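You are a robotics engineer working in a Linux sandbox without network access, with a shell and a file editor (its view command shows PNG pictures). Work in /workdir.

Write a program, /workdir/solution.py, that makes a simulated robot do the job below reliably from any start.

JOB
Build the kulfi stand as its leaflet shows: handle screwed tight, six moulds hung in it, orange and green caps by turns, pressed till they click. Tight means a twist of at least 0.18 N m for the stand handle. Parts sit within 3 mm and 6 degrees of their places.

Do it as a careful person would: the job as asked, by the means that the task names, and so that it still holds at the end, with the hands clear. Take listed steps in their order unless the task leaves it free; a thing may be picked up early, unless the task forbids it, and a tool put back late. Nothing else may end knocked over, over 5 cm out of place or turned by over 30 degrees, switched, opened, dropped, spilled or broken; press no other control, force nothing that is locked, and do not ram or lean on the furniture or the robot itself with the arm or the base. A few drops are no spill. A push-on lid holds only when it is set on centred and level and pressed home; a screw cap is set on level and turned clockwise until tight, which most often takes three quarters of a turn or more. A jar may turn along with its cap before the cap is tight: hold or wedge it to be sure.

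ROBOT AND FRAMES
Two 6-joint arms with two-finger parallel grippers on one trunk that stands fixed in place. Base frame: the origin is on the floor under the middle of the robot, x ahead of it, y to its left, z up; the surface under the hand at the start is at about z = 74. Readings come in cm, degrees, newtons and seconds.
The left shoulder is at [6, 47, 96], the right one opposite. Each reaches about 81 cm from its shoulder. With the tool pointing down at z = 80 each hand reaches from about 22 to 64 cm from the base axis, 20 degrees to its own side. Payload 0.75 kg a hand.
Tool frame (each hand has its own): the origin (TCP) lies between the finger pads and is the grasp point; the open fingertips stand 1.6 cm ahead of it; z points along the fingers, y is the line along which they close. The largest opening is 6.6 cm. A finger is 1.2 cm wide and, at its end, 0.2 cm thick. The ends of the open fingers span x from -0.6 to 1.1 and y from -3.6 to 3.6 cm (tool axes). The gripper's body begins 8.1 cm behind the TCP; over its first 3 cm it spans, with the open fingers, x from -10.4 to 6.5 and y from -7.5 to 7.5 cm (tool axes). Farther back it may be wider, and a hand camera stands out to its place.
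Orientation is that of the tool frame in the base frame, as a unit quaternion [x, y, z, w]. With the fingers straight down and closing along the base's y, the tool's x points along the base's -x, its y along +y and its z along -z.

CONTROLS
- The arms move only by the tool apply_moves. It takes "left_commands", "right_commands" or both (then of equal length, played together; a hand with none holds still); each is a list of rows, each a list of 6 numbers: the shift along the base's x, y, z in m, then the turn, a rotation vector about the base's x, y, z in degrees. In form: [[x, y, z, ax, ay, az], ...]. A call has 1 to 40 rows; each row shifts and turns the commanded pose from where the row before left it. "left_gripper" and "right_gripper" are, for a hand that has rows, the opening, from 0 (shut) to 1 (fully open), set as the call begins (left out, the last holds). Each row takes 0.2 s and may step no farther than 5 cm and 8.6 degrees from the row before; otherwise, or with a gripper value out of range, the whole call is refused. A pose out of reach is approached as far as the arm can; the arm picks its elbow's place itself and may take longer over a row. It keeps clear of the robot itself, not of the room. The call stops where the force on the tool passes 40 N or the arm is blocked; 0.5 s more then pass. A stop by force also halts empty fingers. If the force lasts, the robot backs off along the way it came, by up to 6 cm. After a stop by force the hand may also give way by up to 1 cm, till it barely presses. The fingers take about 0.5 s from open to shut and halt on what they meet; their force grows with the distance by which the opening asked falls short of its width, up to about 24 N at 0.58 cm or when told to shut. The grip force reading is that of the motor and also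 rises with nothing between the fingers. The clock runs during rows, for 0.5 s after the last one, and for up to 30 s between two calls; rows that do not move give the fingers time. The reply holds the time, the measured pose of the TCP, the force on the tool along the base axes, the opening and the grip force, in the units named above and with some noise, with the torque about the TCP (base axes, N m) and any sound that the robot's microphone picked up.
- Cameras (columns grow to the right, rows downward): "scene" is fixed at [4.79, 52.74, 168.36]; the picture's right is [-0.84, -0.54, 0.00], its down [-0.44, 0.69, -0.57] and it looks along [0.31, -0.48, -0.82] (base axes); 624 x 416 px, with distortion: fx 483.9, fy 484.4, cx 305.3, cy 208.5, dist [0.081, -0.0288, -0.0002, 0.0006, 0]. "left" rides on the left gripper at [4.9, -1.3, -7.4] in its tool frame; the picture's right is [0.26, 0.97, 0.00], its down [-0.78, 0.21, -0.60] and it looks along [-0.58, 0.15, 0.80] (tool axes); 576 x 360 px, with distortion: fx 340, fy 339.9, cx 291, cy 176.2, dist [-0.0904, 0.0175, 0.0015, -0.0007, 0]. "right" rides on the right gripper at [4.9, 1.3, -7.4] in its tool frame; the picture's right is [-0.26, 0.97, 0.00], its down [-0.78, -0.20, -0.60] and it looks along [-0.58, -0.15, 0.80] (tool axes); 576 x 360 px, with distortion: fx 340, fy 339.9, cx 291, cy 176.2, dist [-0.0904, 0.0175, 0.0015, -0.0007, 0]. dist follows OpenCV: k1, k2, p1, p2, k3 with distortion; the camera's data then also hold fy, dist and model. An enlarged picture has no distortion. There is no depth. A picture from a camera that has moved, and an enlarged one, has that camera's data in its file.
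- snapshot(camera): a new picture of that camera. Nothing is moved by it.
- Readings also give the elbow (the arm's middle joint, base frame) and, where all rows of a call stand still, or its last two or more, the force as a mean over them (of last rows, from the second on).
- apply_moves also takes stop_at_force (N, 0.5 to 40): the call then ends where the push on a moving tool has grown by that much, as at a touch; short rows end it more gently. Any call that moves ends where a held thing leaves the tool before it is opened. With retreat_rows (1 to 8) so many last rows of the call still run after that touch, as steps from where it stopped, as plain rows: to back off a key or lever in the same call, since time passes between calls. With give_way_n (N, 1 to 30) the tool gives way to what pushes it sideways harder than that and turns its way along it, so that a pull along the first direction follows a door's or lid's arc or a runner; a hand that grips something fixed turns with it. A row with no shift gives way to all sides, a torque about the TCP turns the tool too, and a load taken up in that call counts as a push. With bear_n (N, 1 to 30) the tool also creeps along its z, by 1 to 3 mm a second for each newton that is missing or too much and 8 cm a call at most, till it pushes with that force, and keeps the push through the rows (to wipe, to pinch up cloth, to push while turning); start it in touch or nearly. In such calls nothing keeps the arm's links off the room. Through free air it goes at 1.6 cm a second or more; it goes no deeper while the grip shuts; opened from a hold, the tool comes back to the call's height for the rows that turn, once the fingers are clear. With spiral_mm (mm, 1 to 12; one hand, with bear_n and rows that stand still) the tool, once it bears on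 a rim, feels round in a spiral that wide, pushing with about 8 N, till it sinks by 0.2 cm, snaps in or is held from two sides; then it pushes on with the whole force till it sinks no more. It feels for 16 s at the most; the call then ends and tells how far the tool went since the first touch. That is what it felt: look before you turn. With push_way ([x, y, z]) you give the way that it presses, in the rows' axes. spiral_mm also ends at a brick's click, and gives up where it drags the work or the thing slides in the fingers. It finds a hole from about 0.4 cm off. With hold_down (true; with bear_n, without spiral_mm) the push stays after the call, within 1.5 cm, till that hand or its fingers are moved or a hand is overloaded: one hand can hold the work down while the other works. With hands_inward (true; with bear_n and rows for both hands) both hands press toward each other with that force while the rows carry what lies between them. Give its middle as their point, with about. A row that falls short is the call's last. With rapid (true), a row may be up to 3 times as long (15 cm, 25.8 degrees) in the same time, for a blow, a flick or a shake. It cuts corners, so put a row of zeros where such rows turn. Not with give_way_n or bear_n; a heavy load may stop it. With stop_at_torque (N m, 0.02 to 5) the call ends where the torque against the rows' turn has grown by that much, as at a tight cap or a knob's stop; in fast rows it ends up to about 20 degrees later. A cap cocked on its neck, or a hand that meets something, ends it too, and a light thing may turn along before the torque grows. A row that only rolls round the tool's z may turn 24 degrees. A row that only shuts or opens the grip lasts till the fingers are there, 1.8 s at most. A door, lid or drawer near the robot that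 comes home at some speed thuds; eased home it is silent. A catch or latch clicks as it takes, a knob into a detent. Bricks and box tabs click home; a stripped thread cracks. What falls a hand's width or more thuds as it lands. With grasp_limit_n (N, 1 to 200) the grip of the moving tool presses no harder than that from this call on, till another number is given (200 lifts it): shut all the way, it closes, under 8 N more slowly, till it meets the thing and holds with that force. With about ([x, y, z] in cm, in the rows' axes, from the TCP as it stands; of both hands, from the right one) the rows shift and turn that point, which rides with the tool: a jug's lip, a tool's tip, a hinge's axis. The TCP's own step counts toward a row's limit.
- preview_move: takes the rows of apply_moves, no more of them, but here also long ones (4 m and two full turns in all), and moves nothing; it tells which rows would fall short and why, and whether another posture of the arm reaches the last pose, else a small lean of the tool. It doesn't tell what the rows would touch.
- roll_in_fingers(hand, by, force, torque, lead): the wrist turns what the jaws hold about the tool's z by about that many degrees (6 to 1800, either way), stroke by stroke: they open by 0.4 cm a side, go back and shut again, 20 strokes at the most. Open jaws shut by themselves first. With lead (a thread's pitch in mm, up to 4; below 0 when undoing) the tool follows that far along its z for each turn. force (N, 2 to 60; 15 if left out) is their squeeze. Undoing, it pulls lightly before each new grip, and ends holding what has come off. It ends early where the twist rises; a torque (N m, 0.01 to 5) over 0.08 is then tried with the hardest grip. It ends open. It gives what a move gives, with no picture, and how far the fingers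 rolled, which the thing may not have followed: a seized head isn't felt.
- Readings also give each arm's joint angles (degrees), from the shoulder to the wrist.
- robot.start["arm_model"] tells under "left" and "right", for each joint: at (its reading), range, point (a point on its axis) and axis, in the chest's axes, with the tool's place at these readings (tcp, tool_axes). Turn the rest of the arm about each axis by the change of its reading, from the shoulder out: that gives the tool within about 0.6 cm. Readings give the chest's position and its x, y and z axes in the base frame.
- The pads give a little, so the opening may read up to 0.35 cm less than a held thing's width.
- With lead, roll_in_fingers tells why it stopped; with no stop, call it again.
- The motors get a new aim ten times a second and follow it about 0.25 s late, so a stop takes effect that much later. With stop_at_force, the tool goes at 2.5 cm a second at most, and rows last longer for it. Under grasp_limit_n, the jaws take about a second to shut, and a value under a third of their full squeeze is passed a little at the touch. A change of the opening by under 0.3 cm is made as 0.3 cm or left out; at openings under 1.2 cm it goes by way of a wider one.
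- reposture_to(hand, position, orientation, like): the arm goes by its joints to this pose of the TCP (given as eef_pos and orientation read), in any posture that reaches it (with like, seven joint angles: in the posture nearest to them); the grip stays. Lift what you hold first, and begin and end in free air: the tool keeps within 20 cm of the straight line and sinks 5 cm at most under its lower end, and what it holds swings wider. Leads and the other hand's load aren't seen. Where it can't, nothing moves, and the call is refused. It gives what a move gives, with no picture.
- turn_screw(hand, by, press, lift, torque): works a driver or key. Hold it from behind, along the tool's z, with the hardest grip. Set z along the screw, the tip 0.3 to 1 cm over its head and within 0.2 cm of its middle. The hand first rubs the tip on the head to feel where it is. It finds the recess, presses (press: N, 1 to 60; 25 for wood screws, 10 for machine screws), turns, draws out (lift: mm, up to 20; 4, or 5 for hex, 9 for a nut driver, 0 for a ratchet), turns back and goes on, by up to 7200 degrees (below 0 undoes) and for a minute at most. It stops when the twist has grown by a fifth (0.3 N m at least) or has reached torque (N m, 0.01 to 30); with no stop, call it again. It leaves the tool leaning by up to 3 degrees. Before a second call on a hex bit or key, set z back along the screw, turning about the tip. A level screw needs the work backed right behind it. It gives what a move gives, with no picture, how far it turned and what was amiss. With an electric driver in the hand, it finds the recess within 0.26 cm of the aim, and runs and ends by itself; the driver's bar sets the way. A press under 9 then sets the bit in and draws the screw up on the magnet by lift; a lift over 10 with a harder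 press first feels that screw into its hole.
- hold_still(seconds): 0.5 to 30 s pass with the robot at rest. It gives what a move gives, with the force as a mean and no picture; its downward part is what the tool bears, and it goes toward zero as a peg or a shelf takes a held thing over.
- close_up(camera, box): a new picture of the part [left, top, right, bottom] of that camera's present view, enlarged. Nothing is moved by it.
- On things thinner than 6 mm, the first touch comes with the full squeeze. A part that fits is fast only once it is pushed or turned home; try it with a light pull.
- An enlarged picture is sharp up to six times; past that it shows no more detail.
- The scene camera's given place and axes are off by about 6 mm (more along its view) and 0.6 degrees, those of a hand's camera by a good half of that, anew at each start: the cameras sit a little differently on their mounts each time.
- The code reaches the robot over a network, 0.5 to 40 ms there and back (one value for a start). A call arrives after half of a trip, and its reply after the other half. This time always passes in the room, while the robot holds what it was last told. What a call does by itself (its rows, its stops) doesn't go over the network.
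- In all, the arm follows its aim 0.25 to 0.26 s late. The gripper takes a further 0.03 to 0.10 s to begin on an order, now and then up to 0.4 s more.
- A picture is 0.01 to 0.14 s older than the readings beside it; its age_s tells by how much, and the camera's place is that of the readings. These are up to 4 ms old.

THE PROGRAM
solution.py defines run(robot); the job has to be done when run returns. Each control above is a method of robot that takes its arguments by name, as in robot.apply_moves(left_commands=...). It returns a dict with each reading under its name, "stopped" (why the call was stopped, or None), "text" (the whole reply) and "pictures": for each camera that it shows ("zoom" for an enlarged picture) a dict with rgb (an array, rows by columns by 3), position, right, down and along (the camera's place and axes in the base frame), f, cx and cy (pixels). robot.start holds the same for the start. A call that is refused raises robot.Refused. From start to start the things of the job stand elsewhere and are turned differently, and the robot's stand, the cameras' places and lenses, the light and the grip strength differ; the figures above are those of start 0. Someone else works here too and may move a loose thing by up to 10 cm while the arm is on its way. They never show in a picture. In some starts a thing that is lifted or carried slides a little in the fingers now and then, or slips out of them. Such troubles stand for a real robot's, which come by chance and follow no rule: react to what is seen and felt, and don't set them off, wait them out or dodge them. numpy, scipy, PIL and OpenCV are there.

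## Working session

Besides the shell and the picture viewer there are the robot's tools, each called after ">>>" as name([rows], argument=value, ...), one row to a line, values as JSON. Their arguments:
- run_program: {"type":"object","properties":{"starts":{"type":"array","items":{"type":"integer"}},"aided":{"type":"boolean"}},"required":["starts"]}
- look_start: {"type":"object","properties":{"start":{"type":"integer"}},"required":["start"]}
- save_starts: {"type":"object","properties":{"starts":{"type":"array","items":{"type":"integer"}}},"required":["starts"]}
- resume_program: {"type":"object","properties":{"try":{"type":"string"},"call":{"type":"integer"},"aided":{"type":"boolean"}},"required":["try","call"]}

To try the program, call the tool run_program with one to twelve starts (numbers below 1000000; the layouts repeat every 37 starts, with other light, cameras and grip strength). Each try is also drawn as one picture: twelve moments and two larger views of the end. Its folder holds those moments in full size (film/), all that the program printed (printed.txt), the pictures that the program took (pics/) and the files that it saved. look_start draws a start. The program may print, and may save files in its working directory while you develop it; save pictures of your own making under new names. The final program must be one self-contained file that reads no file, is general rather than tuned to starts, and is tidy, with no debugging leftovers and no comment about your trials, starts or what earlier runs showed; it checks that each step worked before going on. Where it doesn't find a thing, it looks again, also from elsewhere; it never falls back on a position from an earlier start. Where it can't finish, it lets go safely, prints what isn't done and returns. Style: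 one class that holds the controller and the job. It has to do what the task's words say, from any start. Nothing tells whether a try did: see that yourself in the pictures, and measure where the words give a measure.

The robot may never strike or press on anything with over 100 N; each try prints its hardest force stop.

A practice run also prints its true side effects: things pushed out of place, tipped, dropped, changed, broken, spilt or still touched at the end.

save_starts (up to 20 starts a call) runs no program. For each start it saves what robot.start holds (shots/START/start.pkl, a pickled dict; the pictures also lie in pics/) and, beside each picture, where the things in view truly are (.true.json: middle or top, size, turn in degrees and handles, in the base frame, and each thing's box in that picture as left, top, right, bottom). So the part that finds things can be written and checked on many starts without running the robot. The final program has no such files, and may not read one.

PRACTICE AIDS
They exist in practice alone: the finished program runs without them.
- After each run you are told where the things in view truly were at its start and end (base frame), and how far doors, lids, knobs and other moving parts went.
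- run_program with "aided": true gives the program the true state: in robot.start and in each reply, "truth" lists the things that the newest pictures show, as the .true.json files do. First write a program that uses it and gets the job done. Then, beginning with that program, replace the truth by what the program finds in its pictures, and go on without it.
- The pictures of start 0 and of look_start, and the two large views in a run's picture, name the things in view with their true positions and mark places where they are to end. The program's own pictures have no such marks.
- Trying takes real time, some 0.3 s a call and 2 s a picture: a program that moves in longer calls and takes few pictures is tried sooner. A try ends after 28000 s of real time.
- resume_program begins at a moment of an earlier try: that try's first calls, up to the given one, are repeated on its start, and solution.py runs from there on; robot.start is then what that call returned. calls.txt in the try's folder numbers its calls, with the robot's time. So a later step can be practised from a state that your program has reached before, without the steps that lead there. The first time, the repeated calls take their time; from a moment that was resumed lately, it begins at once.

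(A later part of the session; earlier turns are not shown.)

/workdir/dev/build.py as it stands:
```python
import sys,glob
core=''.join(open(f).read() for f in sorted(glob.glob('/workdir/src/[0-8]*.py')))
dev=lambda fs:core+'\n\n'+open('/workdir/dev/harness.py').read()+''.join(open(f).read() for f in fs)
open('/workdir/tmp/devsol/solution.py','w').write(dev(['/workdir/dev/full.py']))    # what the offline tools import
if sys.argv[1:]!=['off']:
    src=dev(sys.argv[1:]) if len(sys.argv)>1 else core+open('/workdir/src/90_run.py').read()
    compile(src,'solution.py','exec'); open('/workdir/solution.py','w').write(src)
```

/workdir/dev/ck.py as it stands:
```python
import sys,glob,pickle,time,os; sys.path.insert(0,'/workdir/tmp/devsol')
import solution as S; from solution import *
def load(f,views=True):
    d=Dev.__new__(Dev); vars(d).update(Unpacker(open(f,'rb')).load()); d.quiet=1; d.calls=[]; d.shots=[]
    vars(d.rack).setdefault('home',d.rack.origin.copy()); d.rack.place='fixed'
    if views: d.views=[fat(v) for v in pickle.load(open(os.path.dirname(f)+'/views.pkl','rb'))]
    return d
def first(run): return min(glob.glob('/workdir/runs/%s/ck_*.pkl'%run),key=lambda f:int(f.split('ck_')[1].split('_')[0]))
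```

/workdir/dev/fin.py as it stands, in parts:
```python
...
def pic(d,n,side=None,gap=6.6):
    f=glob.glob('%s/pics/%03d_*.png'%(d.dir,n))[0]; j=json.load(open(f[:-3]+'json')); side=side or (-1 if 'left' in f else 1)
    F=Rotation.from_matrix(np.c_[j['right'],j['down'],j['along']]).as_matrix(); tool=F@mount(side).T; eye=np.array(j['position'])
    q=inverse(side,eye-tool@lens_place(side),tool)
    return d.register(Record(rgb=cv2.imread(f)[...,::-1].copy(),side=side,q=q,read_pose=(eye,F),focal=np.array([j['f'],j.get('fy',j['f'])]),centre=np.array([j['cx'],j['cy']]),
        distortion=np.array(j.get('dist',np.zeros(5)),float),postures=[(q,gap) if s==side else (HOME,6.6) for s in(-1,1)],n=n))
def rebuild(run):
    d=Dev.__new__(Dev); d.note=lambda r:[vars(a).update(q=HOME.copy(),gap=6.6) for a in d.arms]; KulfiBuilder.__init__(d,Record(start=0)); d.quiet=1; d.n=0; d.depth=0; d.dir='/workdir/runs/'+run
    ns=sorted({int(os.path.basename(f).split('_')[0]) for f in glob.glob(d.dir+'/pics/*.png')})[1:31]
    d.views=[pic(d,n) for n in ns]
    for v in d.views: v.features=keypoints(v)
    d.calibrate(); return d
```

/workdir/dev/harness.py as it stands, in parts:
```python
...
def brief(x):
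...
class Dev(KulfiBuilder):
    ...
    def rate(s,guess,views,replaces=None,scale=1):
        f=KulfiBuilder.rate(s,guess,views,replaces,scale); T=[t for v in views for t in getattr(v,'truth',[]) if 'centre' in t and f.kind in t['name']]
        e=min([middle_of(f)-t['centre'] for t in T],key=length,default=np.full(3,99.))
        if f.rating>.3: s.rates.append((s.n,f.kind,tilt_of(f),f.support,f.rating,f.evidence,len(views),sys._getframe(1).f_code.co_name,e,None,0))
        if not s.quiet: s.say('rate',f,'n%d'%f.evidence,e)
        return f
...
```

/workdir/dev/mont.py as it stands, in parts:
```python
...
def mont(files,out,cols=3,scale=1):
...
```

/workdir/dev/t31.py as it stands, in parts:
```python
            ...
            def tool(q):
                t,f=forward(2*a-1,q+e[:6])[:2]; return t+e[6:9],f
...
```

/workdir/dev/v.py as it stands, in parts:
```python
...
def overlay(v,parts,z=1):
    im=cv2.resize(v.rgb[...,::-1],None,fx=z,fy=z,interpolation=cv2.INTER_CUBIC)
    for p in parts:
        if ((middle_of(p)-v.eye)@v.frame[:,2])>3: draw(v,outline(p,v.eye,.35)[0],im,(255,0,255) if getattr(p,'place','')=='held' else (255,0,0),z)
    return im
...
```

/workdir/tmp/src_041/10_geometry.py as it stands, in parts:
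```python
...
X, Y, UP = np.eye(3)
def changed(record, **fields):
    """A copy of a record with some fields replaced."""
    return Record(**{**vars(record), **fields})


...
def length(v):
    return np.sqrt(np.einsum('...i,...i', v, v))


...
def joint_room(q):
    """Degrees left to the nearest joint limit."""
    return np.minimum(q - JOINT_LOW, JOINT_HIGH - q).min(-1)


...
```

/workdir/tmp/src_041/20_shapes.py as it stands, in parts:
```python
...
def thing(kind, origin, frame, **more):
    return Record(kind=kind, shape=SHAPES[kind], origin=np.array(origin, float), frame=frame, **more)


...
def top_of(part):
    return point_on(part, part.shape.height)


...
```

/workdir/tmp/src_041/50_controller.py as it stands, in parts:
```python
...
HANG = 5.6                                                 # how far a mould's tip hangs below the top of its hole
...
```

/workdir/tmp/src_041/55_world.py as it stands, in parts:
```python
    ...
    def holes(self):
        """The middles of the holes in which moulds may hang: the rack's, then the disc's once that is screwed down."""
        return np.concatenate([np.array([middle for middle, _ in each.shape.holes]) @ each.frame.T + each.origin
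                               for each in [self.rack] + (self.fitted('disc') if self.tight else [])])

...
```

```bash
cd /workdir && ls runs | tail -30 && cat m k s a && cat dev/fin.py && cat dev/t49.py && cat dev/full.py && sed -n 1,80p src/10_geometry.py
```

```text
038_start25
038_start26
038_start28
038_start29
039_start14
039_start19
039_start28
039_start30
039_start31
039_start32
039_start33
039_start35
040_start32
040_start34
040_start36
040_start45
040_start54
040_start62
040_start68
040_start69
041_start111
041_start112
041_start113
041_start114
041_start115
041_start116
041_start117
041_start118
042_start112
043_start112
#!/usr/bin/env python3
# m RUN START a b [step]: montage of the program's pictures numbered a..b -> tmp/a.png
import sys,glob,cv2,os; sys.path.insert(0,'/workdir/dev'); from mont import mont
r,s,a,b=sys.argv[1],sys.argv[2],int(sys.argv[3]),int(sys.argv[4]); st=int(sys.argv[5]) if len(sys.argv)>5 else 1
n=lambda f:int(os.path.basename(f).split('_')[0])
fs=[f for f in sorted(glob.glob(f'/workdir/runs/{r}_start{s}/pics/*.png'),key=n) if a<=n(f)<=b][::st]
W=int(os.environ.get('W',384)); ims=[]
for f in fs:
    i=cv2.resize(cv2.imread(f),(W,W*5//8),interpolation=cv2.INTER_AREA); cv2.putText(i,os.path.basename(f)[:-4],(4,16),0,.55,(0,255,255),1); ims.append(i)
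mont(ims,'/workdir/tmp/a.png',1536//W); print(len(ims))
#!/usr/bin/env python3
# k RUN START a b: calls between the pictures a and b (final-build runs): call:duration, pictures by their number
import sys,glob,os
r=f'/workdir/runs/{sys.argv[1]}_start{sys.argv[2]}'; a,b=map(int,sys.argv[3:5])
P=sorted((int(os.path.basename(f).split('_')[0]),os.path.basename(f)[:-4]) for f in glob.glob(r+'/pics/*.png')); P=[p for p in P if p[0]]
t=0; cur=0
for l in open(r+'/calls.txt'):
    w=l.split(); dt=float(w[1])-t; t=float(w[1])
    if w[3] in('snapshot','close_up'):
        cur,name=P.pop(0)
        if a<=cur<=b: print(f'\n[{w[0]}] {name}',end=' ')
    elif a<=cur<b and w[3]!='preview_move': print(f'{w[3][0]}{dt:.1f}',*w[4:],end=' ')
#!/bin/bash
# s SEED START...: offline dry runs, two at a time
cd /workdir/dev; export OMP_NUM_THREADS=1 OPENBLAS_NUM_THREADS=1; seed=$1; shift
printf '%s\n' "$@" | xargs -P2 -I{} sh -c "python3 sim.py $seed {} 2>&1 | tail -${N:-3}"
#!/bin/bash
# a RUN START...: anomalies
r=$1; shift
for s in "$@"; do echo "== $s"; grep -v '^$' /workdir/runs/${r}_start$s/printed.txt | grep 'STOPPED\|PREVIEW\|SHORT\|TEXT\|= False\|plan_move = None\|bring = None\|plan_slide = None\|VERDICT\|Error\|Not done\|stock [a-z]\|real \|make_room\|put_aside\|search_stand\|thud\|crack\|tighten' | grep -v 'take = False\|search_for = False\|force on the tool changed' | sed 's/  */ /g; s/\[ /[/g; s/ \]/]/g' | cut -c1-${W:-110} | awk '{k=$0; sub(/^\[[0-9]+ [0-9]+s\]/,"",k); if(c[k]++<2) print}' | head -${N:-14}; done
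"""rebuild a calibrated builder from the pics/ of a final-build run"""
from ck import *
import json
from v import overlay; from mont import mont
def mount(side): return Rotation.from_matrix(np.c_[[-.26*side,.97,0],[-.78,-.205*side,-.6],[-.58,-.15*side,.8]]).as_matrix()
def pic(d,n,side=None,gap=6.6):
    f=glob.glob('%s/pics/%03d_*.png'%(d.dir,n))[0]; j=json.load(open(f[:-3]+'json')); side=side or (-1 if 'left' in f else 1)
    F=Rotation.from_matrix(np.c_[j['right'],j['down'],j['along']]).as_matrix(); tool=F@mount(side).T; eye=np.array(j['position'])
    q=inverse(side,eye-tool@lens_place(side),tool)
    return d.register(Record(rgb=cv2.imread(f)[...,::-1].copy(),side=side,q=q,read_pose=(eye,F),focal=np.array([j['f'],j.get('fy',j['f'])]),centre=np.array([j['cx'],j['cy']]),
        distortion=np.array(j.get('dist',np.zeros(5)),float),postures=[(q,gap) if s==side else (HOME,6.6) for s in(-1,1)],n=n))
def rebuild(run):
    d=Dev.__new__(Dev); d.note=lambda r:[vars(a).update(q=HOME.copy(),gap=6.6) for a in d.arms]; KulfiBuilder.__init__(d,Record(start=0)); d.quiet=1; d.n=0; d.depth=0; d.dir='/workdir/runs/'+run
    ns=sorted({int(os.path.basename(f).split('_')[0]) for f in glob.glob(d.dir+'/pics/*.png')})[1:31]
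    d.views=[pic(d,n) for n in ns]
    for v in d.views: v.features=keypoints(v)
    d.calibrate(); return d
from fin import *
d=rebuild('041_start117'); print(d.rack.origin)
V=[pic(d,n) for n in (561,564,568,571)]
foot=thing('foot',[33.4,-1.3,74],np.eye(3),place='fitted'); d.parts=[foot]+[thing(k,[33.4,-1.3,74+ROD_SEATS[k]],spin(2,12.),place='fitted') for k in ROD_SEATS]; d.tight=True
print(d.measure_stand(V,.8,(0,20,-20)),foot.origin,bearing(d.parts[2].frame[:,0]),d.disc_holes())
for h in d.disc_holes():
    if min(length(h[:2]-p) for p in ([31.5,-7.1],[39.6,0],[27.3,-2.6]))<2: d.parts.append(thing('mould',h-HANG*UP,np.eye(3),place='fitted'))
a=d.left; m=thing('mould',[0,0,0],np.eye(3),place='hand'); d.parts.append(m); ims=[]
a.held=m; a.width=a.gap=4.1; a.support=0
v=pic(d,526,gap=4.1); a.q=v.q; t,f=d.tool(a); print('tool tilt',angle_between(f[:,2],-UP))
a.hold=hold_of('mould',7.3,.6,0); a.hold=thing('mould',np.array([.25,0,.6])-7.3*f[2],f.T)
for n in (526,532,533):
    v=pic(d,n,gap=4.1); a.q=v.q
    if n<533: r=d.measure_hold(a,[v]); print(n,brief(r),r.origin)
    else: print(d.measure_stand([v]),foot.origin,bearing(d.parts[2].frame[:,0]))
    ims.append(overlay(v,d.fitted(*PARTS)+[changed(d.load(a),place='held')],1.3))
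mont(ims,'/workdir/tmp/a.png',2)
def short(t): return '%s %s tilt%s z%s'%(t.get('name'),t['centre'],t['tilt'],t.get('foot_top_z'))
def verdict(d):
    T={}
    for v in d.shots[-4:]:
        for t in v.truth:
            if 'centre' in t: T[t['name'],tuple(np.round(np.array(t['centre'])/1.0)) if 'cap' in t['name'] or 'mould' in t['name'] else 0]=t
    if not T: return 'unaided'
    T=list(T.values()); get=lambda k:[t for t in T if k in t['name']]
    if not get('foot'): return 'no foot'
    c=np.array(get('foot')[0]['centre']); z=get('foot')[0]['foot_top_z'][0]; out=[]
    for k,h,r in (('sleeve',1.2,0),('disc',7,0),('handle',9,0),('mould',1.8,6.2),(' cap',9.2,6.2)):
        ok=[t for t in get(k) if abs(length((t['centre']-c)[:2])-r)<.3 and abs(t['foot_top_z'][0]-z-h)<.15 and t['tilt']<4]
        out.append('%s%d'%(k.strip()[0],len(ok)))
    return ' '.join(out)+' '+''.join(t['name'][0] for t in sorted(ok,key=lambda t:bearing(t['centre']-c)))
class Full(Dev):
    def locate(s,p):
        ok=super().locate(p); s.lost=getattr(s,'lost',0)+(not ok)
        if s.lost>1: raise RuntimeError('lost for good: '+p.kind)
        return ok
    def steps_left(s):
        steps=super().steps_left()
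        if s.n>s.last_ck+3 and not any(a.held for a in s.arms): s.last_ck=s.n; s.checkpoint(steps[0].words.split()[0 if 'rod' not in steps[0].words else 2] if steps else 'end'); s.save()
        return steps
    def lower(s,arm,*a,**kw):
        r=KulfiBuilder.lower(s,arm,*a,**kw); s.say('lower',a[0],kw.get('push',''),'=',r,'F',arm.force); return r
    def take_stock(s):
        super().take_stock(); s.say('stock',' '.join('%s:%s'%(p.kind,p.place) for p in s.parts if p.place!='loose'))
def experiment(d):
    d.__class__=Full; d.last_ck=0
    if d.restore():
        d.say('assemble =',d.assemble()); [d.travel(a,HOME) for a in d.arms]
    else: d.build()
    d.say('VERDICT',verdict(d))
"""Builds the kulfi stand with two arms and their hand cameras.

The arms first calibrate themselves from overlapping pictures of the table. Every part is then
found by matching its outline in several pictures, and looked at again before it is taken, in the
hand, and once it is in place. Lengths are in cm and angles in degrees, in the calibrated base frame.
"""
from collections import Counter
from functools import lru_cache, partial
from itertools import groupby, islice, product
from types import SimpleNamespace as Record

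import cv2
import numpy as np
from scipy import ndimage
from scipy.linalg import block_diag
from scipy.sparse import coo_matrix
from scipy.sparse.csgraph import connected_components, dijkstra
from scipy.spatial import ConvexHull, KDTree
from scipy.spatial.transform import Rotation

# ---------------------------------------------------------------- geometry

X, Y, UP = np.eye(3)


def changed(record, **fields):
    """A copy of a record with some fields replaced."""
    return Record(**{**vars(record), **fields})


def unit(v):
    return v / np.maximum(length(v), 1e-12)[..., None]


def length(v):
    return np.sqrt(np.einsum('...i,...i', v, v))


def turn(vector):
    """Rotation matrix of a rotation vector."""
    return Rotation.from_rotvec(np.array(vector, float), degrees=True).as_matrix()


def turn_of(matrix):
    """Rotation vector of a rotation matrix."""
    return Rotation.from_matrix(matrix).as_rotvec(degrees=True)


def turns_between(frames):
    """Rotation vectors that lead from each frame to the next."""
    return turn_of(frames[1:] @ np.swapaxes(frames[:-1], 1, 2))


def spin(axis, angle):
    """Rotation matrices about the coordinate axis 0, 1 or 2."""
    angle = np.radians(angle)
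    i, j = (axis + 1) % 3, (axis + 2) % 3
    matrix = np.zeros(np.shape(angle) + (3, 3))
    matrix[..., axis, axis] = 1
    matrix[..., i, i] = matrix[..., j, j] = np.cos(angle)
    matrix[..., j, i], matrix[..., i, j] = np.sin(angle), -np.sin(angle)
    return matrix


def angle_between(a, b):
    a, b = unit(a), unit(b)
    return np.degrees(2 * np.arctan2(length(a - b), length(a + b)))


def swing(a, b):
    """The shortest rotation that takes direction a to direction b."""
    return turn(unit(np.cross(a, b)) * angle_between(a, b))


def frame_along(axis):
    """A frame whose z is the given axis."""
    return swing(UP, axis) if axis[2] > -0.999 else swing(-UP, axis) @ spin(0, 180)


def bearing(v):
```

```bash
cd /workdir && sed -n 1,265p src/20_shapes.py
```

```text
# ---------------------------------------------------------------- the things of the job

TABLE, BOARD_TOP, RACK_TOP = 74.0, 74.8, 80.8
BOARD = (17.0, 12.5)                                      # half length and half width
RACK_ENDS, RACK_HALF_WIDTH = (-7.5, 16.5), 8.0            # in the mould board's frame
RACK_HOLES = box((-3.5, 4.5, 12.5), (-4, 4), (0,))
PEGS = box((-12.5,), (-4.5, 4.5), (0.5, 1.0, 1.5))[:, None] + 0.35 * heading(90.0 * np.arange(4))
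DISC_HOLES = 6.2 * heading(60.0 * np.arange(6))
DISC_PLATE, HOLE_RADIUS = 0.38, 1.88


def turned_shape(profile, rings=(), recess=None, holes=(), colour=None, tinted=()):
    """A solid of revolution. Profile, rings and the two ends of a recess, floor and mouth, are (radius, height)."""
    profile = np.array(profile, float)
    slices = [(a, b) for a, b in zip(profile, profile[1:]) if b[1] > a[1]]
    bodies = [hull(np.concatenate([circle((z + lip) * UP, UP, r, 12)[0] for r, z in ends for lip in (-0.005, 0.005)]))
              for ends in slices]
    rim = np.r_[[(0.1, profile[0, 1])], profile, [(0.1, profile[-1, 1])]]
    stations = np.concatenate([np.linspace(a, b, int(length(b - a) / 0.9) + 1, endpoint=False)
                               for a, b in zip(rim, rim[1:])] + [rim[-1:]])
    skin = np.concatenate([circle(z * UP, UP, r, int(2 * np.pi * r / 0.7) + 1)[0] for r, z in stations])
    return Record(profile=profile, slices=slices, rings=list(rings), recess=recess, holes=holes, wires=(),
                  bodies=bodies, skin=skin, height=profile[-1, 1], colour=colour, tinted=np.array(tinted, float))


def flat_shape(outlines, holes=(), bodies=()):
    """A thing known by closed outlines and holes in level planes."""
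    wires = [(a, b) for corners in outlines for a, b in zip(corners, np.roll(corners, 1, 0))]
    skin = [box(*(np.linspace(low, high, int((high - low) / 0.9) + 1) for low, high in zip(b.min(0), b.max(0))))
            for b in bodies]
    return Record(profile=(), slices=(), rings=[], recess=None, holes=holes, wires=wires, height=0.0, colour=None,
                  bodies=[hull(b) for b in bodies], skin=np.concatenate(skin + [np.zeros((0, 3))]))


def rectangle(xs, ys, z):
    return box(xs, ys, (z,))[[0, 1, 3, 2]]


def rack_shape():
    top, xs, w = RACK_TOP - BOARD_TOP, RACK_ENDS, RACK_HALF_WIDTH
    walls = [box(xs, (way * (w - 0.8), way * w), (0, top)) for way in (1, -1)]
    outlines = [rectangle((-BOARD[0], BOARD[0]), (-BOARD[1], BOARD[1]), 0), rectangle(xs, (-w, w), top)]
    shape = flat_shape(outlines, [(hole + top * UP, HOLE_RADIUS) for hole in RACK_HOLES],
                       walls + [box(xs, (-w, w), (top - 0.4, top))])
    shape.skin = np.r_[shape.skin, PEGS.reshape(-1, 3)]
    return shape


def cap_shape(colour):
    return turned_shape([(2.4, 0), (2.4, 1.6)], rings=[(2.2, 0)], recess=[(2.2, 1.42), (2.2, 0)], colour=colour,
                        tinted=circle(1.6 * UP, UP, 1.4, 6)[0])


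CAPS = ('orange cap', 'green cap')
SHAPES = {
    'foot': turned_shape([(7.6, 0), (7.6, 0.45), (1, 0.8), (1, 1.2), (0.4, 1.2), (0.4, 10), (0.25, 10.2)]),
    'sleeve': turned_shape([(1, 0), (1, 5.8)], rings=[(0.5, 0), (0.5, 5.8)], colour='black',
                           tinted=np.outer(np.linspace(0.6, 5.2, 6), UP)),
    'disc': turned_shape([(8.8, 0), (8.8, DISC_PLATE), (1.2, DISC_PLATE), (1.2, 2)], rings=[(0.44, 2)],
                         holes=[(hole + DISC_PLATE * UP, HOLE_RADIUS) for hole in DISC_HOLES]),
    'handle': turned_shape([(1.08, 0), (1.08, 1.4), (0.78, 1.4), (0.78, 5.8), (1.46, 6.45), (1.46, 8), (1.08, 8.4)],
                           rings=[(0.5, 0)], colour='black', tinted=np.outer(np.linspace(0.6, 7.8, 8), UP)),
    'mould': turned_shape([(0.8, 0), (1.86, 5.3), (2.1, 5.6), (2.1, 8.0), (2.03, 8.6)], rings=[(1.85, 8.6)],
                          recess=[(1.78, 8.0), (1.85, 8.6)], colour='steel',
                          tinted=np.outer(np.linspace(1.5, 7.5, 7), UP)),
    'orange cap': cap_shape('orange'),
    'green cap': cap_shape('green'),
    'fingertip': turned_shape([(0.02, 0), (0.02, 0.1)]),
    'cap board': flat_shape([rectangle((-BOARD[0], BOARD[0]), (-BOARD[1], BOARD[1]), 0)]),
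    'rack': rack_shape(),
    'table edge': flat_shape([np.array([-20 * Y, 20 * Y])]),
}
GRIPS = {    # ways to hold a thing: height of the grasp on it, depth of the grasp in the fingers, cost
    'foot': [(6.5, 0.5, 0), (8.5, 0.5, 0.3)],
    'sleeve': [(4.9, 0.6, 0), (5.0, 1.0, 0.3), (3.4, 0.9, 0.8)],
    'disc': [(1.45, 0.8, 0)],
    'handle': [(7.15, 0.6, 0), (7.15, 1.1, 0.8), (4.6, 0.9, 0.5), (2.8, 0.9, 1.5)],
    'mould': [(7.3, 0.6, 0), (7.7, 0.9, 0.3), (6.2, 1.0, 1.0)],
    **dict.fromkeys(CAPS, [(0.95, 0.9, 0)]),
}
LAST_GRIPS = {    # for a thing that lies in a tight corner or upside down
    'sleeve': [(2.9, 1.1, 2), (4.2, 1.2, 2), (5.5, 1.1, 2)],
    'handle': [(0.6, 0.9, 3), (3.7, 1.1, 2), (5.2, 1.1, 2), (7.8, 1.1, 2)],
    'mould': [(1.3, 1.0, 4), (2.8, 1.0, 3), (4.4, 1.0, 2), (7.0, 1.3, 2), (8.2, 1.2, 2)],
    **dict.fromkeys(CAPS, [(0.55, 1.1, 2), (1.1, 1.1, 2)]),
}
BACK = np.array([0, 2, 4.5, 7.5])    # distances from a grasp on the open hand's way in and out


def thing(kind, origin, frame, **more):
    return Record(kind=kind, shape=SHAPES[kind], origin=np.array(origin, float), frame=frame, **more)


def resting_frame(axis):
    """The frame with that z whose y is level."""
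    return spin(2, bearing(axis)) @ spin(1, angle_between(axis, UP))


def point_on(part, height):
    return part.origin + height * part.frame[:, 2]


def middle_of(part):
    return point_on(part, part.shape.height / 2)


def top_of(part):
    return point_on(part, part.shape.height)


def tilt_of(part):
    return angle_between(part.frame[:, 2], UP)


def bodies_of(parts):
    return [placed(body, part.origin, part.frame) for part in parts for body in part.shape.bodies]


def skin_of(part):
    return part.shape.skin @ part.frame.T + part.origin


def over_board(board, points):
    return (abs((points - board.origin) @ board.frame[:, :2]) < np.array(BOARD) + 0.3).all(-1)


def hold_of(kind, height, depth, lean, across=0.25):
    """A thing's pose in the tool frame: gripped at a height on its axis, with the tool leaning from that axis."""
    frame = spin(1, 180 - lean).T
    return thing(kind, np.array([across, 0, depth]) - height * frame[:, 2], frame)


def width_of(hold):
    """How wide a thing is where the pads meet it."""
    radii, heights = hold.shape.profile.T
    return 2 * np.interp((np.array([0.25, 0, 0.8]) - hold.origin) @ hold.frame[:, 2], heights, radii)


@lru_cache(None)
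def holds_for(kind, awkward=False):
    """The ways to hold a kind of thing in which the gripper clears it, each with a cost."""
    grips = GRIPS[kind] + LAST_GRIPS.get(kind, []) * awkward
    holds = [(hold_of(kind, height, depth, lean), cost + 0.012 * abs(lean) + 0.1 * (lean % 10))
             for height, depth, cost in grips for lean in range(-135, 136, 5)]
    return [(hold, cost) for hold, cost in holds
            if min(distance_to(body, skin_of(hold) + back * UP).min()
                   for body in gripper(1, round(10 * width_of(hold)) + 7) for back in BACK) > 0.03]


def fingertip_holds():
    """The lowest point of the shut fingers as if it were a held thing, for the ways in which the tool may lean."""
    corners = np.concatenate([finger.corners for finger in gripper(1, 0)[:2]])
    frames = [(spin(1, 180 - lean) @ spin(2, roll)).T for lean in (5, 20, *range(35, 70, 5))
              for roll in range(0, 360, 45)]
    return [thing('fingertip', corners[(corners @ frame[:, 2]).argmin()], frame) for frame in frames]


def carried(hold, tcp, frame):
    """Where a held thing is."""
    return thing(hold.kind, tcp + frame @ hold.origin, frame @ hold.frame)


def seen_from(part, tcp, frame):
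    """A thing's pose in a tool's frame."""
    return thing(part.kind, (part.origin - tcp) @ frame, frame.T @ part.frame)


def tool_for(hold, origin, frame):
    """The tool poses that put a held thing at given poses."""
    tool = frame @ hold.frame.T
    return origin - tool @ hold.origin, tool


def self_hidden(shape, points, eye):
    """Which points of a solid of revolution the solid itself hides; all in its own frame."""
    covered = np.zeros(len(points), bool)
    sight = eye - points
    sight[:, 2] += 1e-9
    for (r0, z0), (r1, z1) in shape.slices:
        ends = (np.array([[z0 + 0.01], [z1 - 0.01]]) - points[:, 2]) / sight[:, 2]
        first, last = np.maximum(ends.min(0), 0), np.minimum(ends.max(0), 1)
        slope = (r1 - r0) / (z1 - z0)
        radius, growth = r0 - 0.01 + slope * (points[:, 2] - z0), slope * sight[:, 2]
        a = (sight[:, :2] ** 2).sum(1) - growth ** 2
        b = (sight[:, :2] * points[:, :2]).sum(1) - radius * growth
        c = (points[:, :2] ** 2).sum(1) - radius ** 2
        t = np.array([first, last, np.clip(-b / np.maximum(a, 1e-9), first, last)])
        covered |= (first < last) & ((a * t * t + 2 * b * t + c).min(0) < 0)
    return covered


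@lru_cache(None)
def fixed_edges(kind, step):
    shape = SHAPES[kind]
    rings = [(z * UP, r) for r, z in [*shape.profile, *shape.rings]] + list(shape.holes)
    return joined([circle(centre, UP, r, int(max(8, 2 * np.pi * r / step))) for centre, r in rings]
                  + [segment(a, b, step) for a, b in shape.wires])


def outline(part, eye, step):
    """Points and tangents of the part's edges and contours that face the eye."""
    shape, eye = part.shape, (eye - part.origin) @ part.frame
    curves = [fixed_edges(part.kind, step)]
    towards = unit(eye * [1, 1, 0])
    for (r0, z0), (r1, z1) in shape.slices:
        cosine = (r0 + (r1 - r0) / (z1 - z0) * (eye[2] - z0)) / max(length(eye[:2]), 1e-6)
        if z1 - z0 > step and abs(cosine) < 1:
            for way in (1, -1):
                out = cosine * towards + way * np.sqrt(1 - cosine ** 2) * np.array([-towards[1], towards[0], 0])
                curves.append(segment(z0 * UP + r0 * out, z1 * UP + r1 * out, step))
    points, tangents = joined(curves)
    seen = ~(self_hidden(shape, points, eye) if shape.slices else hidden(points, eye, shape.bodies, -0.05))
    points, tangents = points[seen], tangents[seen]
    if shape.recess:
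        (radius, z), (mouth, level) = shape.recess
        ring, along = circle(z * UP, UP, radius, int(2 * np.pi * radius / step))
        share = (level - z) / (eye[2] - z)
        seen = (length((ring + (eye - ring) * share)[:, :2]) < mouth - 0.1) & (0 < share < 1)
        points, tangents = np.r_[points, ring[seen]], np.r_[tangents, along[seen]]
    return points @ part.frame.T + part.origin, tangents @ part.frame.T


def joint_outline(parts, eye, step):
    """The outline of parts that hide each other."""
    curves = []
    for part in parts:
        points, tangents = outline(part, eye, step)
        seen = ~hidden(points, eye, bodies_of(other for other in parts if other is not part), -0.03)
        curves.append((points[seen], tangents[seen]))
    return joined(curves)


def flipped(part):
    return thing(part.kind, top_of(part), part.frame @ spin(0, 180))


def over_edge(cap):
    """The ways in which a cap at about that place may lean over a board's edge."""
    frames = spin(2, np.arange(0, 360, 90.0)) @ spin(1, 16 if tilt_of(cap) < 90 else 164)
    middle = middle_of(cap) * [1, 1, 0] + (BOARD_TOP + 0.6) * UP
    return [thing(cap.kind, middle - cap.shape.height / 2 * frame[:, 2], frame) for frame in frames]


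def fallen_poses(kind):
    """The ways a thing may rest against something or upside down, like those of rest_poses."""
    shape = SHAPES[kind]
    return [((TABLE + BOARD_TOP) / 2 - ((shape.skin - shape.height / 2 * UP) @ spin(1, tilt)[2]).min(), tilt,
             np.arange(0, 360 if tilt < 180 else 1, 15)) for tilt in (22, 45, 67, 90, 112, 135, 157, 180)]


def rest_poses(kind):
    """The ways a thing may rest: (height of its middle, tilt, bearings to try)."""
    ground, half = (TABLE + BOARD_TOP) / 2, SHAPES[kind].height / 2
    around = np.arange(0, 360, 12)
    return {'foot': [(TABLE + half, 0, [0])],
            'disc': [(BOARD_TOP + half, 0, np.arange(0, 60, 5))],
            'sleeve': [(ground + half, 0, [0]), (ground + 1, 90, np.arange(0, 180, 12))],
            'handle': [(ground + half, 0, [0]), (ground + 1.45, 89, around)],
            'mould': [(TABLE + half, 0, [0]), (BOARD_TOP + 0.2 + half, 0, [0]),
                      (TABLE + 1.9, 80, around), (BOARD_TOP + 1.8, 78, around)],
            'cap board': [(BOARD_TOP, 0, np.arange(-20, 21, 2))],
            'table edge': [(TABLE, 0, np.arange(-10, 11, 1))],
            'rack': [(BOARD_TOP, 0, np.arange(-20, 21, 2))]}.get(kind, [(ground + 0.2 + half, 0, [0])])
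```

```bash
cd /workdir && ./k 041 117 1060 1130 | cut -c1-150; echo; ./m 041 117 1075 1125; sed -n 1,60p src/50_controller.py
```

```text
[1003] 1062_zoom a1.5 
[1006] 1065_zoom a3.3 
[1009] 1068_zoom a1.6 
[1012] 1071_zoom a3.5 
[1015] 1074_zoom a1.3 
[1018] 1078_zoom a3.7 
[1021] 1081_zoom a1.7 
[1024] 1084_zoom a3.7 
[1027] 1087_zoom a1.5 
[1030] 1090_zoom a3.5 
[1033] 1093_zoom a8.5 a1.9 a0.9 
[1039] 1099_left a1.5 
[1042] 1102_left a1.1 a1.0 a2.6 a1.1 a2.0 a1.1 a2.7 r0.8 a1.1 
[1057] 1117_left a5.8 
[1060] 1120_left a3.7 r0.7 
[1064] 1124_left a4.5 
[1067] 1127_left a3.1 r0.7 

11
# ---------------------------------------------------------------- controller and job

SURVEY = (    # point looked at (x, y to the arm's own side), distance, azimuth to the middle, lean, roll
    ((58, 36), 44, 15, 40, 20), ((56, 4), 42, 45, 42, 0), ((54, 34), 48, -5, 30, -40), ((45, 30), 41, 55, 15, 30),
    ((50, 22), 45, 25, 30, -70), ((50, 12), 48, 55, 30, -40), ((38, 44), 46, 35, 10, -60), ((30, 40), 48, 45, 15, -40),
    ((54, 16), 40, 72, 45, 0), ((44, 8), 46, 40, 20, 25), ((34, 4), 46, 60, 15, 50), ((54, 22), 40, -22, 45, 0),
    ((52, 22), 45, 25, 30, 70), ((44, 38), 46, 35, 15, 80), ((52, 44), 48, -40, 0, 70))
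PARTS = {'foot': 1, 'disc': 1, 'orange cap': 3, 'green cap': 3, 'handle': 1, 'sleeve': 1, 'mould': 6}
# The share of its outline that has to show for a part to count as found.
SURE = {'foot': 0.62, 'disc': 0.42, 'handle': 0.45, 'sleeve': 0.55, 'mould': 0.44, **dict.fromkeys(CAPS, 0.55)}
# Where a dropped part may have come to rest: against something, or on a cap, the rack or the disc.
FALLS = ((fallen_poses, 0), (rest_poses, 1.6), (rest_poses, 6), (rest_poses, 7.2))
LYING_TILTS = {'sleeve': 90, 'handle': 86.5, 'mould': 79, **dict.fromkeys(CAPS, 90)}
# The shifts of aim with which a part is tried on a tip, one after the other.
PECKS = np.r_[np.zeros((3, 3)), 0.15 * heading(np.array([0.0, 120, 240, 60, 180, 300]))]
ENTRY = ((1.1, 0.68), (1.5, 0.85))                         # depth of a try over a tip, and how far it may fall short
ROD_SEATS = {'sleeve': 1.2, 'disc': 7.0, 'handle': 9.0}    # above the foot's underside
LIFTS = {'mould': 7.5, 'sleeve': 11, 'disc': 5.5}          # what takes a part out of its hole or off the rod
WEIGHTS = {'foot': 3.0, 'disc': 3.0, 'mould': 1.0}         # newtons that the hand bears; the foot is only slid
LEAST_ROOM = {False: 0.12, True: -0.05}                    # for the hand at a grasp, usually and in an awkward corner
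DETOUR_COST, MOST_COST = 3.0, {False: 20.0, True: 28.0}    # of a regrasp, and of a whole plan
HANG = 5.6                                                 # how far a mould's tip hangs below the top of its hole
THREAD, STROKE, TIGHT = 0.5, 145, 0.18                     # the handle's way down, the wrist's turn each way, N m
CAP_DEPTH, HARDEST_PRESS = 1.2, 33                         # how far a cap goes over its mould, newtons


class KulfiBuilder:
    """Drives both arms, keeps a model of what is on the table, and does the job."""

    def __init__(self, robot):
        self.robot = robot
        self.arms = [Record(name=name, side=side, errors=np.zeros(15), held=None, hold=None, trim=np.zeros((2, 6)))
                     for name, side in (('left', -1), ('right', 1))]
        self.left, self.right = self.arms
        self.note(robot.start)
        for arm in self.arms:
            arm.aim, arm.grip, arm.astray = arm.q.copy(), arm.gap, True
        self.parts, self.views, self.lenses = [], [], {}
        self.rack = self.cap_board = self.table_edge = None
        self.scenery, self.leaflet = np.zeros((0, 3)), []
        self.chance = np.random.default_rng(0)
        self.said, self.heard, self.tight = '', '', False
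        self.failures, self.searches_left = 0, 36

    # ------------------------------------------------------------ readings and calibrated poses

    def note(self, reply):
        self.reply = reply
        for arm in self.arms:
            frame = Rotation.from_quat(reply[arm.name + '_orientation']).as_matrix()
            arm.q = inverse(arm.side, np.array(reply[arm.name + '_eef_pos'], float), frame)
            joints = np.delete(reply[arm.name + '_joint angles'], 2)
            if abs(arm.q - joints).max() > 3:
                arm.q = joints
            arm.gap = reply[arm.name + '_finger_gap']
            arm.force, arm.torque = (np.array(reply[arm.name + name]) for name in ('_contact_force', '_ft_torque'))

    def call(self, control, **arguments):
        reply = getattr(self.robot, control)(**arguments)
        if 'left_eef_pos' in reply:
```

View /workdir/tmp/a.png

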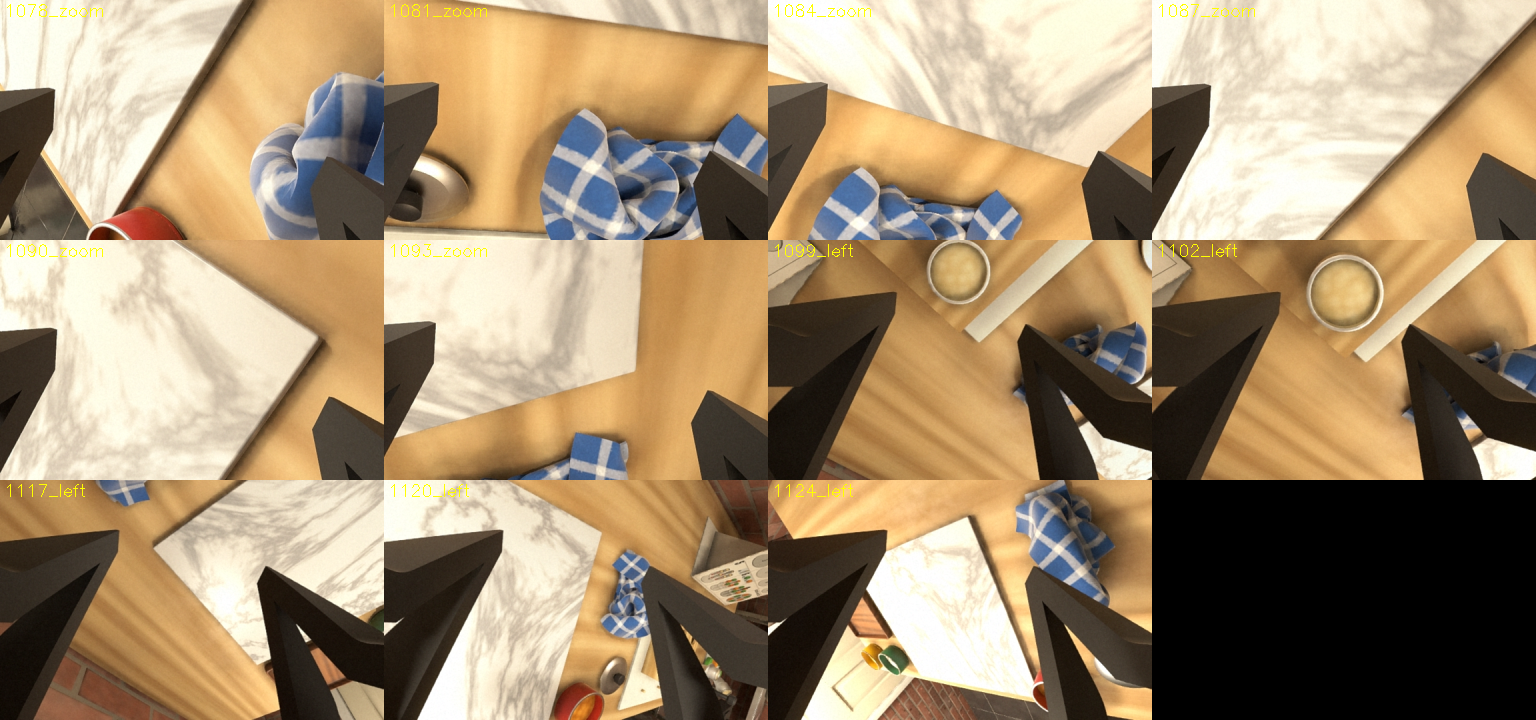

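```bash
cd /workdir && cat > dev/t50.py <<'E'
from fin import *
d=rebuild('041_start117'); print(d.rack.origin); d.take_stock=None
a=d.left; ims=[]
H=d.holes()
for n in (1099,1102,1207,1210,1282,1285):
    try: v=pic(d,n,gap=5.8)
    except Exception as e: print(n,e); continue
    a.q=v.q; t,f=d.tool(a); h=min(H,key=lambda h:length(np.cross(h+1.7*UP-t,f[:,2])))
    m=thing('mould',h-HANG*UP,np.eye(3),place='loose'); r=d.rate(m,[v])
    print(n,'tcp',t,'z',f[:,2],'hole',h,brief(r),'top in tool',(top_of(r)-t)@f,'q',a.q,joint_room(a.q))
    ims.append(overlay(v,[changed(r,place='loose')],.9))
mont(ims,'/workdir/tmp/a.png',3)
E
python3 dev/build.py off; cd dev; time python3 t50.py; cd ..; ./k 041 117 1200 1230; ./k 041 117 1275 1360
```

```text
[44.86 26.58 74.8 ]
1099 tcp [58.72 31.86 91.35] z [-0.14 -0.08 -0.99] hole [57.32 30.71 80.82] mould[57.33 30.71 79.89] t0.4 s0.72 r1.54 top in tool [ 0.61 -0.33  7.35] q [14.03 53.07 33.51  7.51 98.19 46.26] 15.513103047872903
1102 tcp [58.18 31.3  88.08] z [-0.15 -0.08 -0.99] hole [57.32 30.71 80.82] mould[57.38 30.79 79.14] t1.4 s0.65 r1.40 top in tool [ 0.15 -0.16  4.73] q [14.62 51.95 41.94  7.75 91.26 46.19] 17.348614904304142
1207 tcp [58.46 31.45 91.35] z [-0.14 -0.05 -0.99] hole [57.32 30.71 80.82] mould[57.31 30.77 79.81] t1.7 s0.74 r1.59 top in tool [ 0.36 -0.33  7.36] q [15.13 52.6  34.32  5.79 97.91 41.39] 16.32015084936853
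1210 tcp [58.21 31.12 88.19] z [-0.14 -0.04 -0.99] hole [57.32 30.71 80.82] mould[57.36 30.72 79.25] t1.2 s0.68 r1.46 top in tool [ 0.22 -0.16  4.72] q [15.52 52.22 41.09  5.73 91.77 41.26] 17.08227867251962
1282 list index out of range
1285 tcp [65.13 31.33 88.8 ] z [ 0.11 -0.06 -0.99] hole [57.32 30.71 80.82] mould[57.2  29.66 79.39] t0.1 s0.13 r0.24 top in tool [-5.04  6.88  4.35] q [ 14.48  62.98  18.8    3.11  89.46 149.98] 0.8041699682839436

[1138] 1200_zoom a4.7 
[1141] 1203_zoom a4.7 a0.9 
[1145] 1207_left a1.5 
[1148] 1210_left a1.3 a2.6 a0.9 a1.1 a2.9 a1.1 a1.9 r0.8 a1.1 
[1163] 1225_left a2.9 
[1166] 1228_left a4.1 
[1214] 1277_left a1.2 a1.6 a1.1 a2.1 
[1222] 1285_left a3.7 r0.7 
[1226] 1289_zoom a4.9 
[1229] 1292_zoom 
[1230] 1293_left a8.5 a1.3 
[1235] 1298_left a1.9 a2.3 a0.9 a1.3 a1.6 
[1245] 1308_left a1.3 a0.9 
[1249] 1312_zoom a5.4 r0.7 
[1253] 1317_zoom a7.5 a0.9 
[1257] 1321_left a1.9 a0.9 a0.9 a2.6 a0.9 a1.1 a3.5 
[1271] 1335_left a4.9 a6.9 r0.7 
[1277] 1341_left 
[1278] 1342_left a2.1 a4.1 a0.9 a1.3 a1.5 
[1288] 1352_left a8.1 a3.4 
[1293] 1357_zoom a4.2 
[1296] 1360_zoom 
real	0m15.588s
user	0m28.072s
sys	0m0.581s
```

```bash
cd /workdir && sed -n 60,261p src/50_controller.py
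```

```text
        if 'left_eef_pos' in reply:
            self.note(reply)
        self.said = reply['text']
        self.heard += str(reply.get('heard', ''))
        for arm in self.arms if reply['stopped'] else ():    # a stop resets the commands of both arms
            arm.aim, arm.astray = arm.q.copy(), True
        return reply

    def other(self, arm):
        return self.right if arm is self.left else self.left

    def links(self, arm, q=None):
        """True TCP, tool frame, elbow and wrist at the present or given readings."""
        tcp, frame, elbow, wrist = forward(arm.side, (arm.q if q is None else q) + arm.errors[:6])
        return tcp + arm.errors[6:9], frame, elbow + arm.errors[6:9], wrist + arm.errors[6:9]

    def tool(self, arm, q=None):
        return self.links(arm, q)[:2]

    def load(self, arm):
        """Where the part is that a hand holds."""
        return carried(arm.hold, *self.tool(arm))

    def joints_for(self, arm, tcp, frame):
        return inverse(arm.side, tcp - arm.errors[6:9], frame) - arm.errors[:6]

    def arm_bodies(self, arm):
        """Gripper and forearm as convex bodies where they are now."""
        tcp, frame, elbow, wrist = self.links(arm)
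        return ([placed(body, tcp, frame) for body in gripper(arm.side, round(arm.gap * 10))]
                + [placed(FOREARM_BODY, elbow, frame_along(unit(wrist - elbow)))])

    # ------------------------------------------------------------ moving

    def follow(self, arm, path, speed=1.0, grip=None, touching=False, settle=0, push=0.0, **options):
        """Runs through joint waypoints, leading each joint by its play. False if the robot stopped early."""
        weight = (WEIGHTS.get(arm.held.kind, 0) if arm.held else 0) - push
        edges = joint_play(arm.q, weight) + arm.trim
        slack = (arm.q - arm.aim - edges[0]) / (edges[1] - edges[0])
        if touching or abs(path[-1] - arm.q).max() > 8:
            slack = np.clip(slack, 0, 1)
        aims, last, run = [arm.aim], arm.q, np.zeros(6)
        for q in path:
            step = q - last
            run = np.where(step * run >= 0, run + step, step)
            slack = np.clip(slack - step / 0.25, np.minimum(slack, 0), np.maximum(slack, 1))
            edges = joint_play(q, weight) + arm.trim
            aims.append(q - edges[0] - slack * (edges[1] - edges[0]))
            last = q
        if not self.command(arm, aims, speed, grip, settle, **options):
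            return False
        if not touching and weight < 2 and not arm.astray:
            miss = np.clip(arm.trim + arm.q - last, -0.5, 0.5) - arm.trim
            arm.trim += 0.5 * miss * [(run > 0.4) & (slack <= 0), (run < -0.4) & (slack >= 1)]
            arm.trim[1] = np.maximum(arm.trim[1], arm.trim[0] - 0.8 * np.ptp(joint_play(last), axis=0))
        return True

    def command(self, arm, aims, speed=1.0, grip=None, settle=0, **options):
        """Sends joint commands as rows of tool steps. False if the robot stopped early or can't follow them."""
        tcps, frames = forward(arm.side, np.array(aims))[:2]
        angles = np.maximum(length(turns_between(frames)), abs(np.diff(aims, axis=0))[:, 5])
        counts = np.maximum(length(np.diff(tcps, axis=0)) / 4.3, angles / 8.0) / speed
        aims = np.concatenate([aims[:1], *(np.linspace(a, b, int(count) + 2)[1:]
                                           for a, b, count in zip(aims, aims[1:], counts)), *[aims[-1:]] * settle])
        tcps, frames = forward(arm.side, aims)[:2]
        rows = np.c_[np.diff(tcps, axis=0) / 100, turns_between(frames)]
        if grip is not None:
            arm.grip = grip
            options[arm.name + '_gripper'] = float(np.clip(grip / FULL_GAP, 0, 1))
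        for first in range(0, len(rows), 40):
            batch = {arm.name + '_commands': rows[first:first + 40].tolist()}
            if rows.any() and 'fall short' in self.call('preview_move', **batch)['text']:
                return False
            reply = self.call('apply_moves', **batch, **options)
            if reply['stopped']:
                return False
            arm.aim = aims[min(first + 40, len(rows))]
            if 'out of reach' in reply['text'] or abs(arm.q - arm.aim).max() > 15:
                arm.aim, arm.astray = arm.q - joint_play(arm.q).mean(0), True
                self.reposture(arm, arm.aim)
                return False
        return True

    def sweep(self, arm, start, end, speed=1.0):
        """Waypoints of an even joint move that starts and ends gently."""
        tcps, frames = self.tool(arm, np.linspace(start, end, 9))
        rows = max(length(np.diff(tcps, axis=0)).sum() / 4.0, length(turns_between(frames)).sum() / 7.5) / speed
        count = int(rows) + 2
        pace = np.minimum(np.minimum(np.arange(count), np.arange(count)[::-1]) + 0.5, 1)
        return start + (np.cumsum(pace) / pace.sum())[:, None] * (end - start)

    def reposture(self, arm, q):
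        """Goes to joint angles by the robot's own planner, after which the commanded pose is known exactly."""
        tcp, frame = forward(arm.side, q)[:2]
        try:
            reply = self.call('reposture_to', hand=arm.name, position=list(tcp), like=list(np.insert(q, 2, 0)),
                              orientation=list(Rotation.from_matrix(frame).as_quat()))
        except self.robot.Refused:
            return False
        if not reply['stopped']:
            arm.aim, arm.astray = q, False
        return not reply['stopped']

    # ------------------------------------------------------------ pictures and calibration

    def picture(self, arm, zoom=None):
        """A picture of a hand's camera, or of a box in it, with the camera's calibrated pose."""
        if zoom is None:
            shot = self.call('snapshot', camera=arm.name)['pictures'][arm.name]
        else:
            shot = self.call('close_up', camera=arm.name, box=[int(side) for side in zoom])['pictures']['zoom']
        frame = Rotation.from_matrix(np.c_[shot['right'], shot['down'], shot['along']]).as_matrix()
        view = Record(rgb=shot['rgb'], side=arm.side, q=arm.q, read_pose=(np.array(shot['position'], float), frame),
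                      focal=np.array([shot['f'], shot.get('fy', shot['f'])]), centre=np.array([shot['cx'], shot['cy']]),
                      distortion=np.array(shot.get('dist', np.zeros(5)), float),
                      postures=[(each.q, each.gap) for each in self.arms])
        return self.register(view)

    def register(self, view):
        """Sets a view's camera pose, and the robot's bodies in it, by the present calibration."""
        view.eye, view.frame = camera_pose(view.side, self.arms[view.side > 0].errors, view.q, *view.read_pose)
        view.robot = [PLATFORM]
        for arm, (q, gap) in zip(self.arms, view.postures):
            bodies = self.arm_bodies(Record(side=arm.side, errors=arm.errors, q=q, gap=gap))
            view.robot += bodies[:2] if arm.side == view.side else bodies
        if view.distortion.any():
            tcp, frame = self.tool(self.arms[view.side > 0], view.q)
            self.lenses[view.side] = changed(view, eye=(view.eye - tcp) @ frame, frame=frame.T @ view.frame)
        return view

    def survey(self, farther):
        """Pictures of the table from many wrist postures; both arms end at home."""
        for arm in sorted(self.arms, key=lambda each: abs(self.tool(each)[0][1])):
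            if not self.reposture(arm, HOME):
                self.follow(arm, self.sweep(arm, arm.q, HOME))
            self.command(arm, [arm.aim] * 2, grip=FULL_GAP)
        for arm in self.arms:
            for (x, y), distance, azimuth, lean, roll in SURVEY:
                pose = aimed_camera(arm.side, np.array([x, -arm.side * y, 76]), distance + farther, arm.side * azimuth,
                                    lean, -arm.side * roll)
                if self.follow(arm, self.sweep(arm, arm.q, self.joints_for(arm, *pose)), settle=2):
                    view = self.picture(arm)
                    view.features = keypoints(view)
                    self.views.append(view)
            self.follow(arm, self.sweep(arm, arm.q, HOME))

    def calibrate(self):
        """Finds the arms' errors and the fixed things, and sets the height by the boards. False if they don't show."""
        errors, points = bundle_adjust(self.views, np.array([arm.errors for arm in self.arms]))
        self.set_errors(errors)
        self.rack = self.find_fixture('rack', (52, 27), 20)
        self.cap_board = self.find_fixture('cap board', (50, -27), 20)
        if min(self.rack.support, self.cap_board.support) < 0.4:
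            return False
        rise = BOARD_TOP - (self.rack.origin[2] + self.cap_board.origin[2]) / 2
        errors[:, 8] += rise
        self.set_errors(errors)
        self.rack.origin[2] = self.cap_board.origin[2] = BOARD_TOP
        self.rack.home, self.rack.place = self.rack.origin.copy(), 'fixed'
        between = (self.rack.origin + self.cap_board.origin) / 2
        self.table_edge = self.find_fixture('table edge', between - (BOARD[0] + 8) * X, 5)
        self.table_edge.origin[2] = TABLE
        self.find_scenery(points + rise * UP)
        return True

    def set_errors(self, errors):
        for arm, found in zip(self.arms, errors):
            arm.errors = found.copy()
        for view in self.views:
            self.register(view)

    def find_fixture(self, kind, centre, radius):
        views = views_of(np.array([*centre[:2], TABLE]), self.views, 12)
        guesses = search([kind], centre, radius, views[:8], 0.8)[:4]
        return max((fit(guess, views, loose_spread(guess, 0.5)) for guess in guesses), key=lambda part: part.support)

    def find_scenery(self, points):
        """Notes the napkin, and from the triangulated features the other things beside the board and the leaflet."""
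        space = self.rack.origin + box(np.arange(-25, 35, 0.7), np.arange(12, 36, 0.7), np.arange(-0.4, 5, 0.7))
        napkin = space[in_cloth(space, self.views)]
        points = points[((points > [15, -200, TABLE + 1.2]) & (points < [110, 200, 112])).all(1)]
        points = points[(length(points[:, None] - points) < 4).sum(1) >= 4]
        beside = points[((points - self.rack.origin) @ self.rack.frame[:, 1] > BOARD[1] + 3) & (points[:, 2] < 82)]
        self.scenery = np.r_[beside, napkin]
        behind = points[points[:, 0] > min(self.rack.origin[0], self.cap_board.origin[0]) + BOARD[0]]
        if len(behind) < 20:
            return
        corners = behind[np.random.default_rng(0).integers(len(behind), size=(3, 400))]
        normals = unit(np.cross(corners[1] - corners[0], corners[2] - corners[0]))
        on = (abs(behind @ normals.T - (corners[0] * normals).sum(1)) < 0.5) & (abs(normals[:, 0]) > 0.5)
        sheet = behind[on[:, on.sum(0).argmax()]]
        patch = connected_components(abs(sheet[:, 1:2] - sheet[:, 1]) < 5)[1]
        sheet = sheet[patch == np.bincount(patch).argmax()]
        centre = sheet.mean(0)
        normal = np.linalg.svd(sheet - centre, full_matrices=False)[2][2]
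        frame = resting_frame(normal * np.sign(normal[0]))
        low, high = ((sheet - centre) @ frame).min(0), ((sheet - centre) @ frame).max(0)
        high[0] = (TABLE - centre[2]) / frame[2, 0]
        grid = box(np.arange(high[0], low[0] - 4, -1.2), np.arange(low[1] - 3, high[1] + 4, 1.2), (0,))
        self.scenery = np.r_[self.scenery, grid @ frame.T + centre]
        self.leaflet = [placed(hull(box((low[0], high[0]), (low[1], high[1]), (0, 8))), centre, frame)]
```

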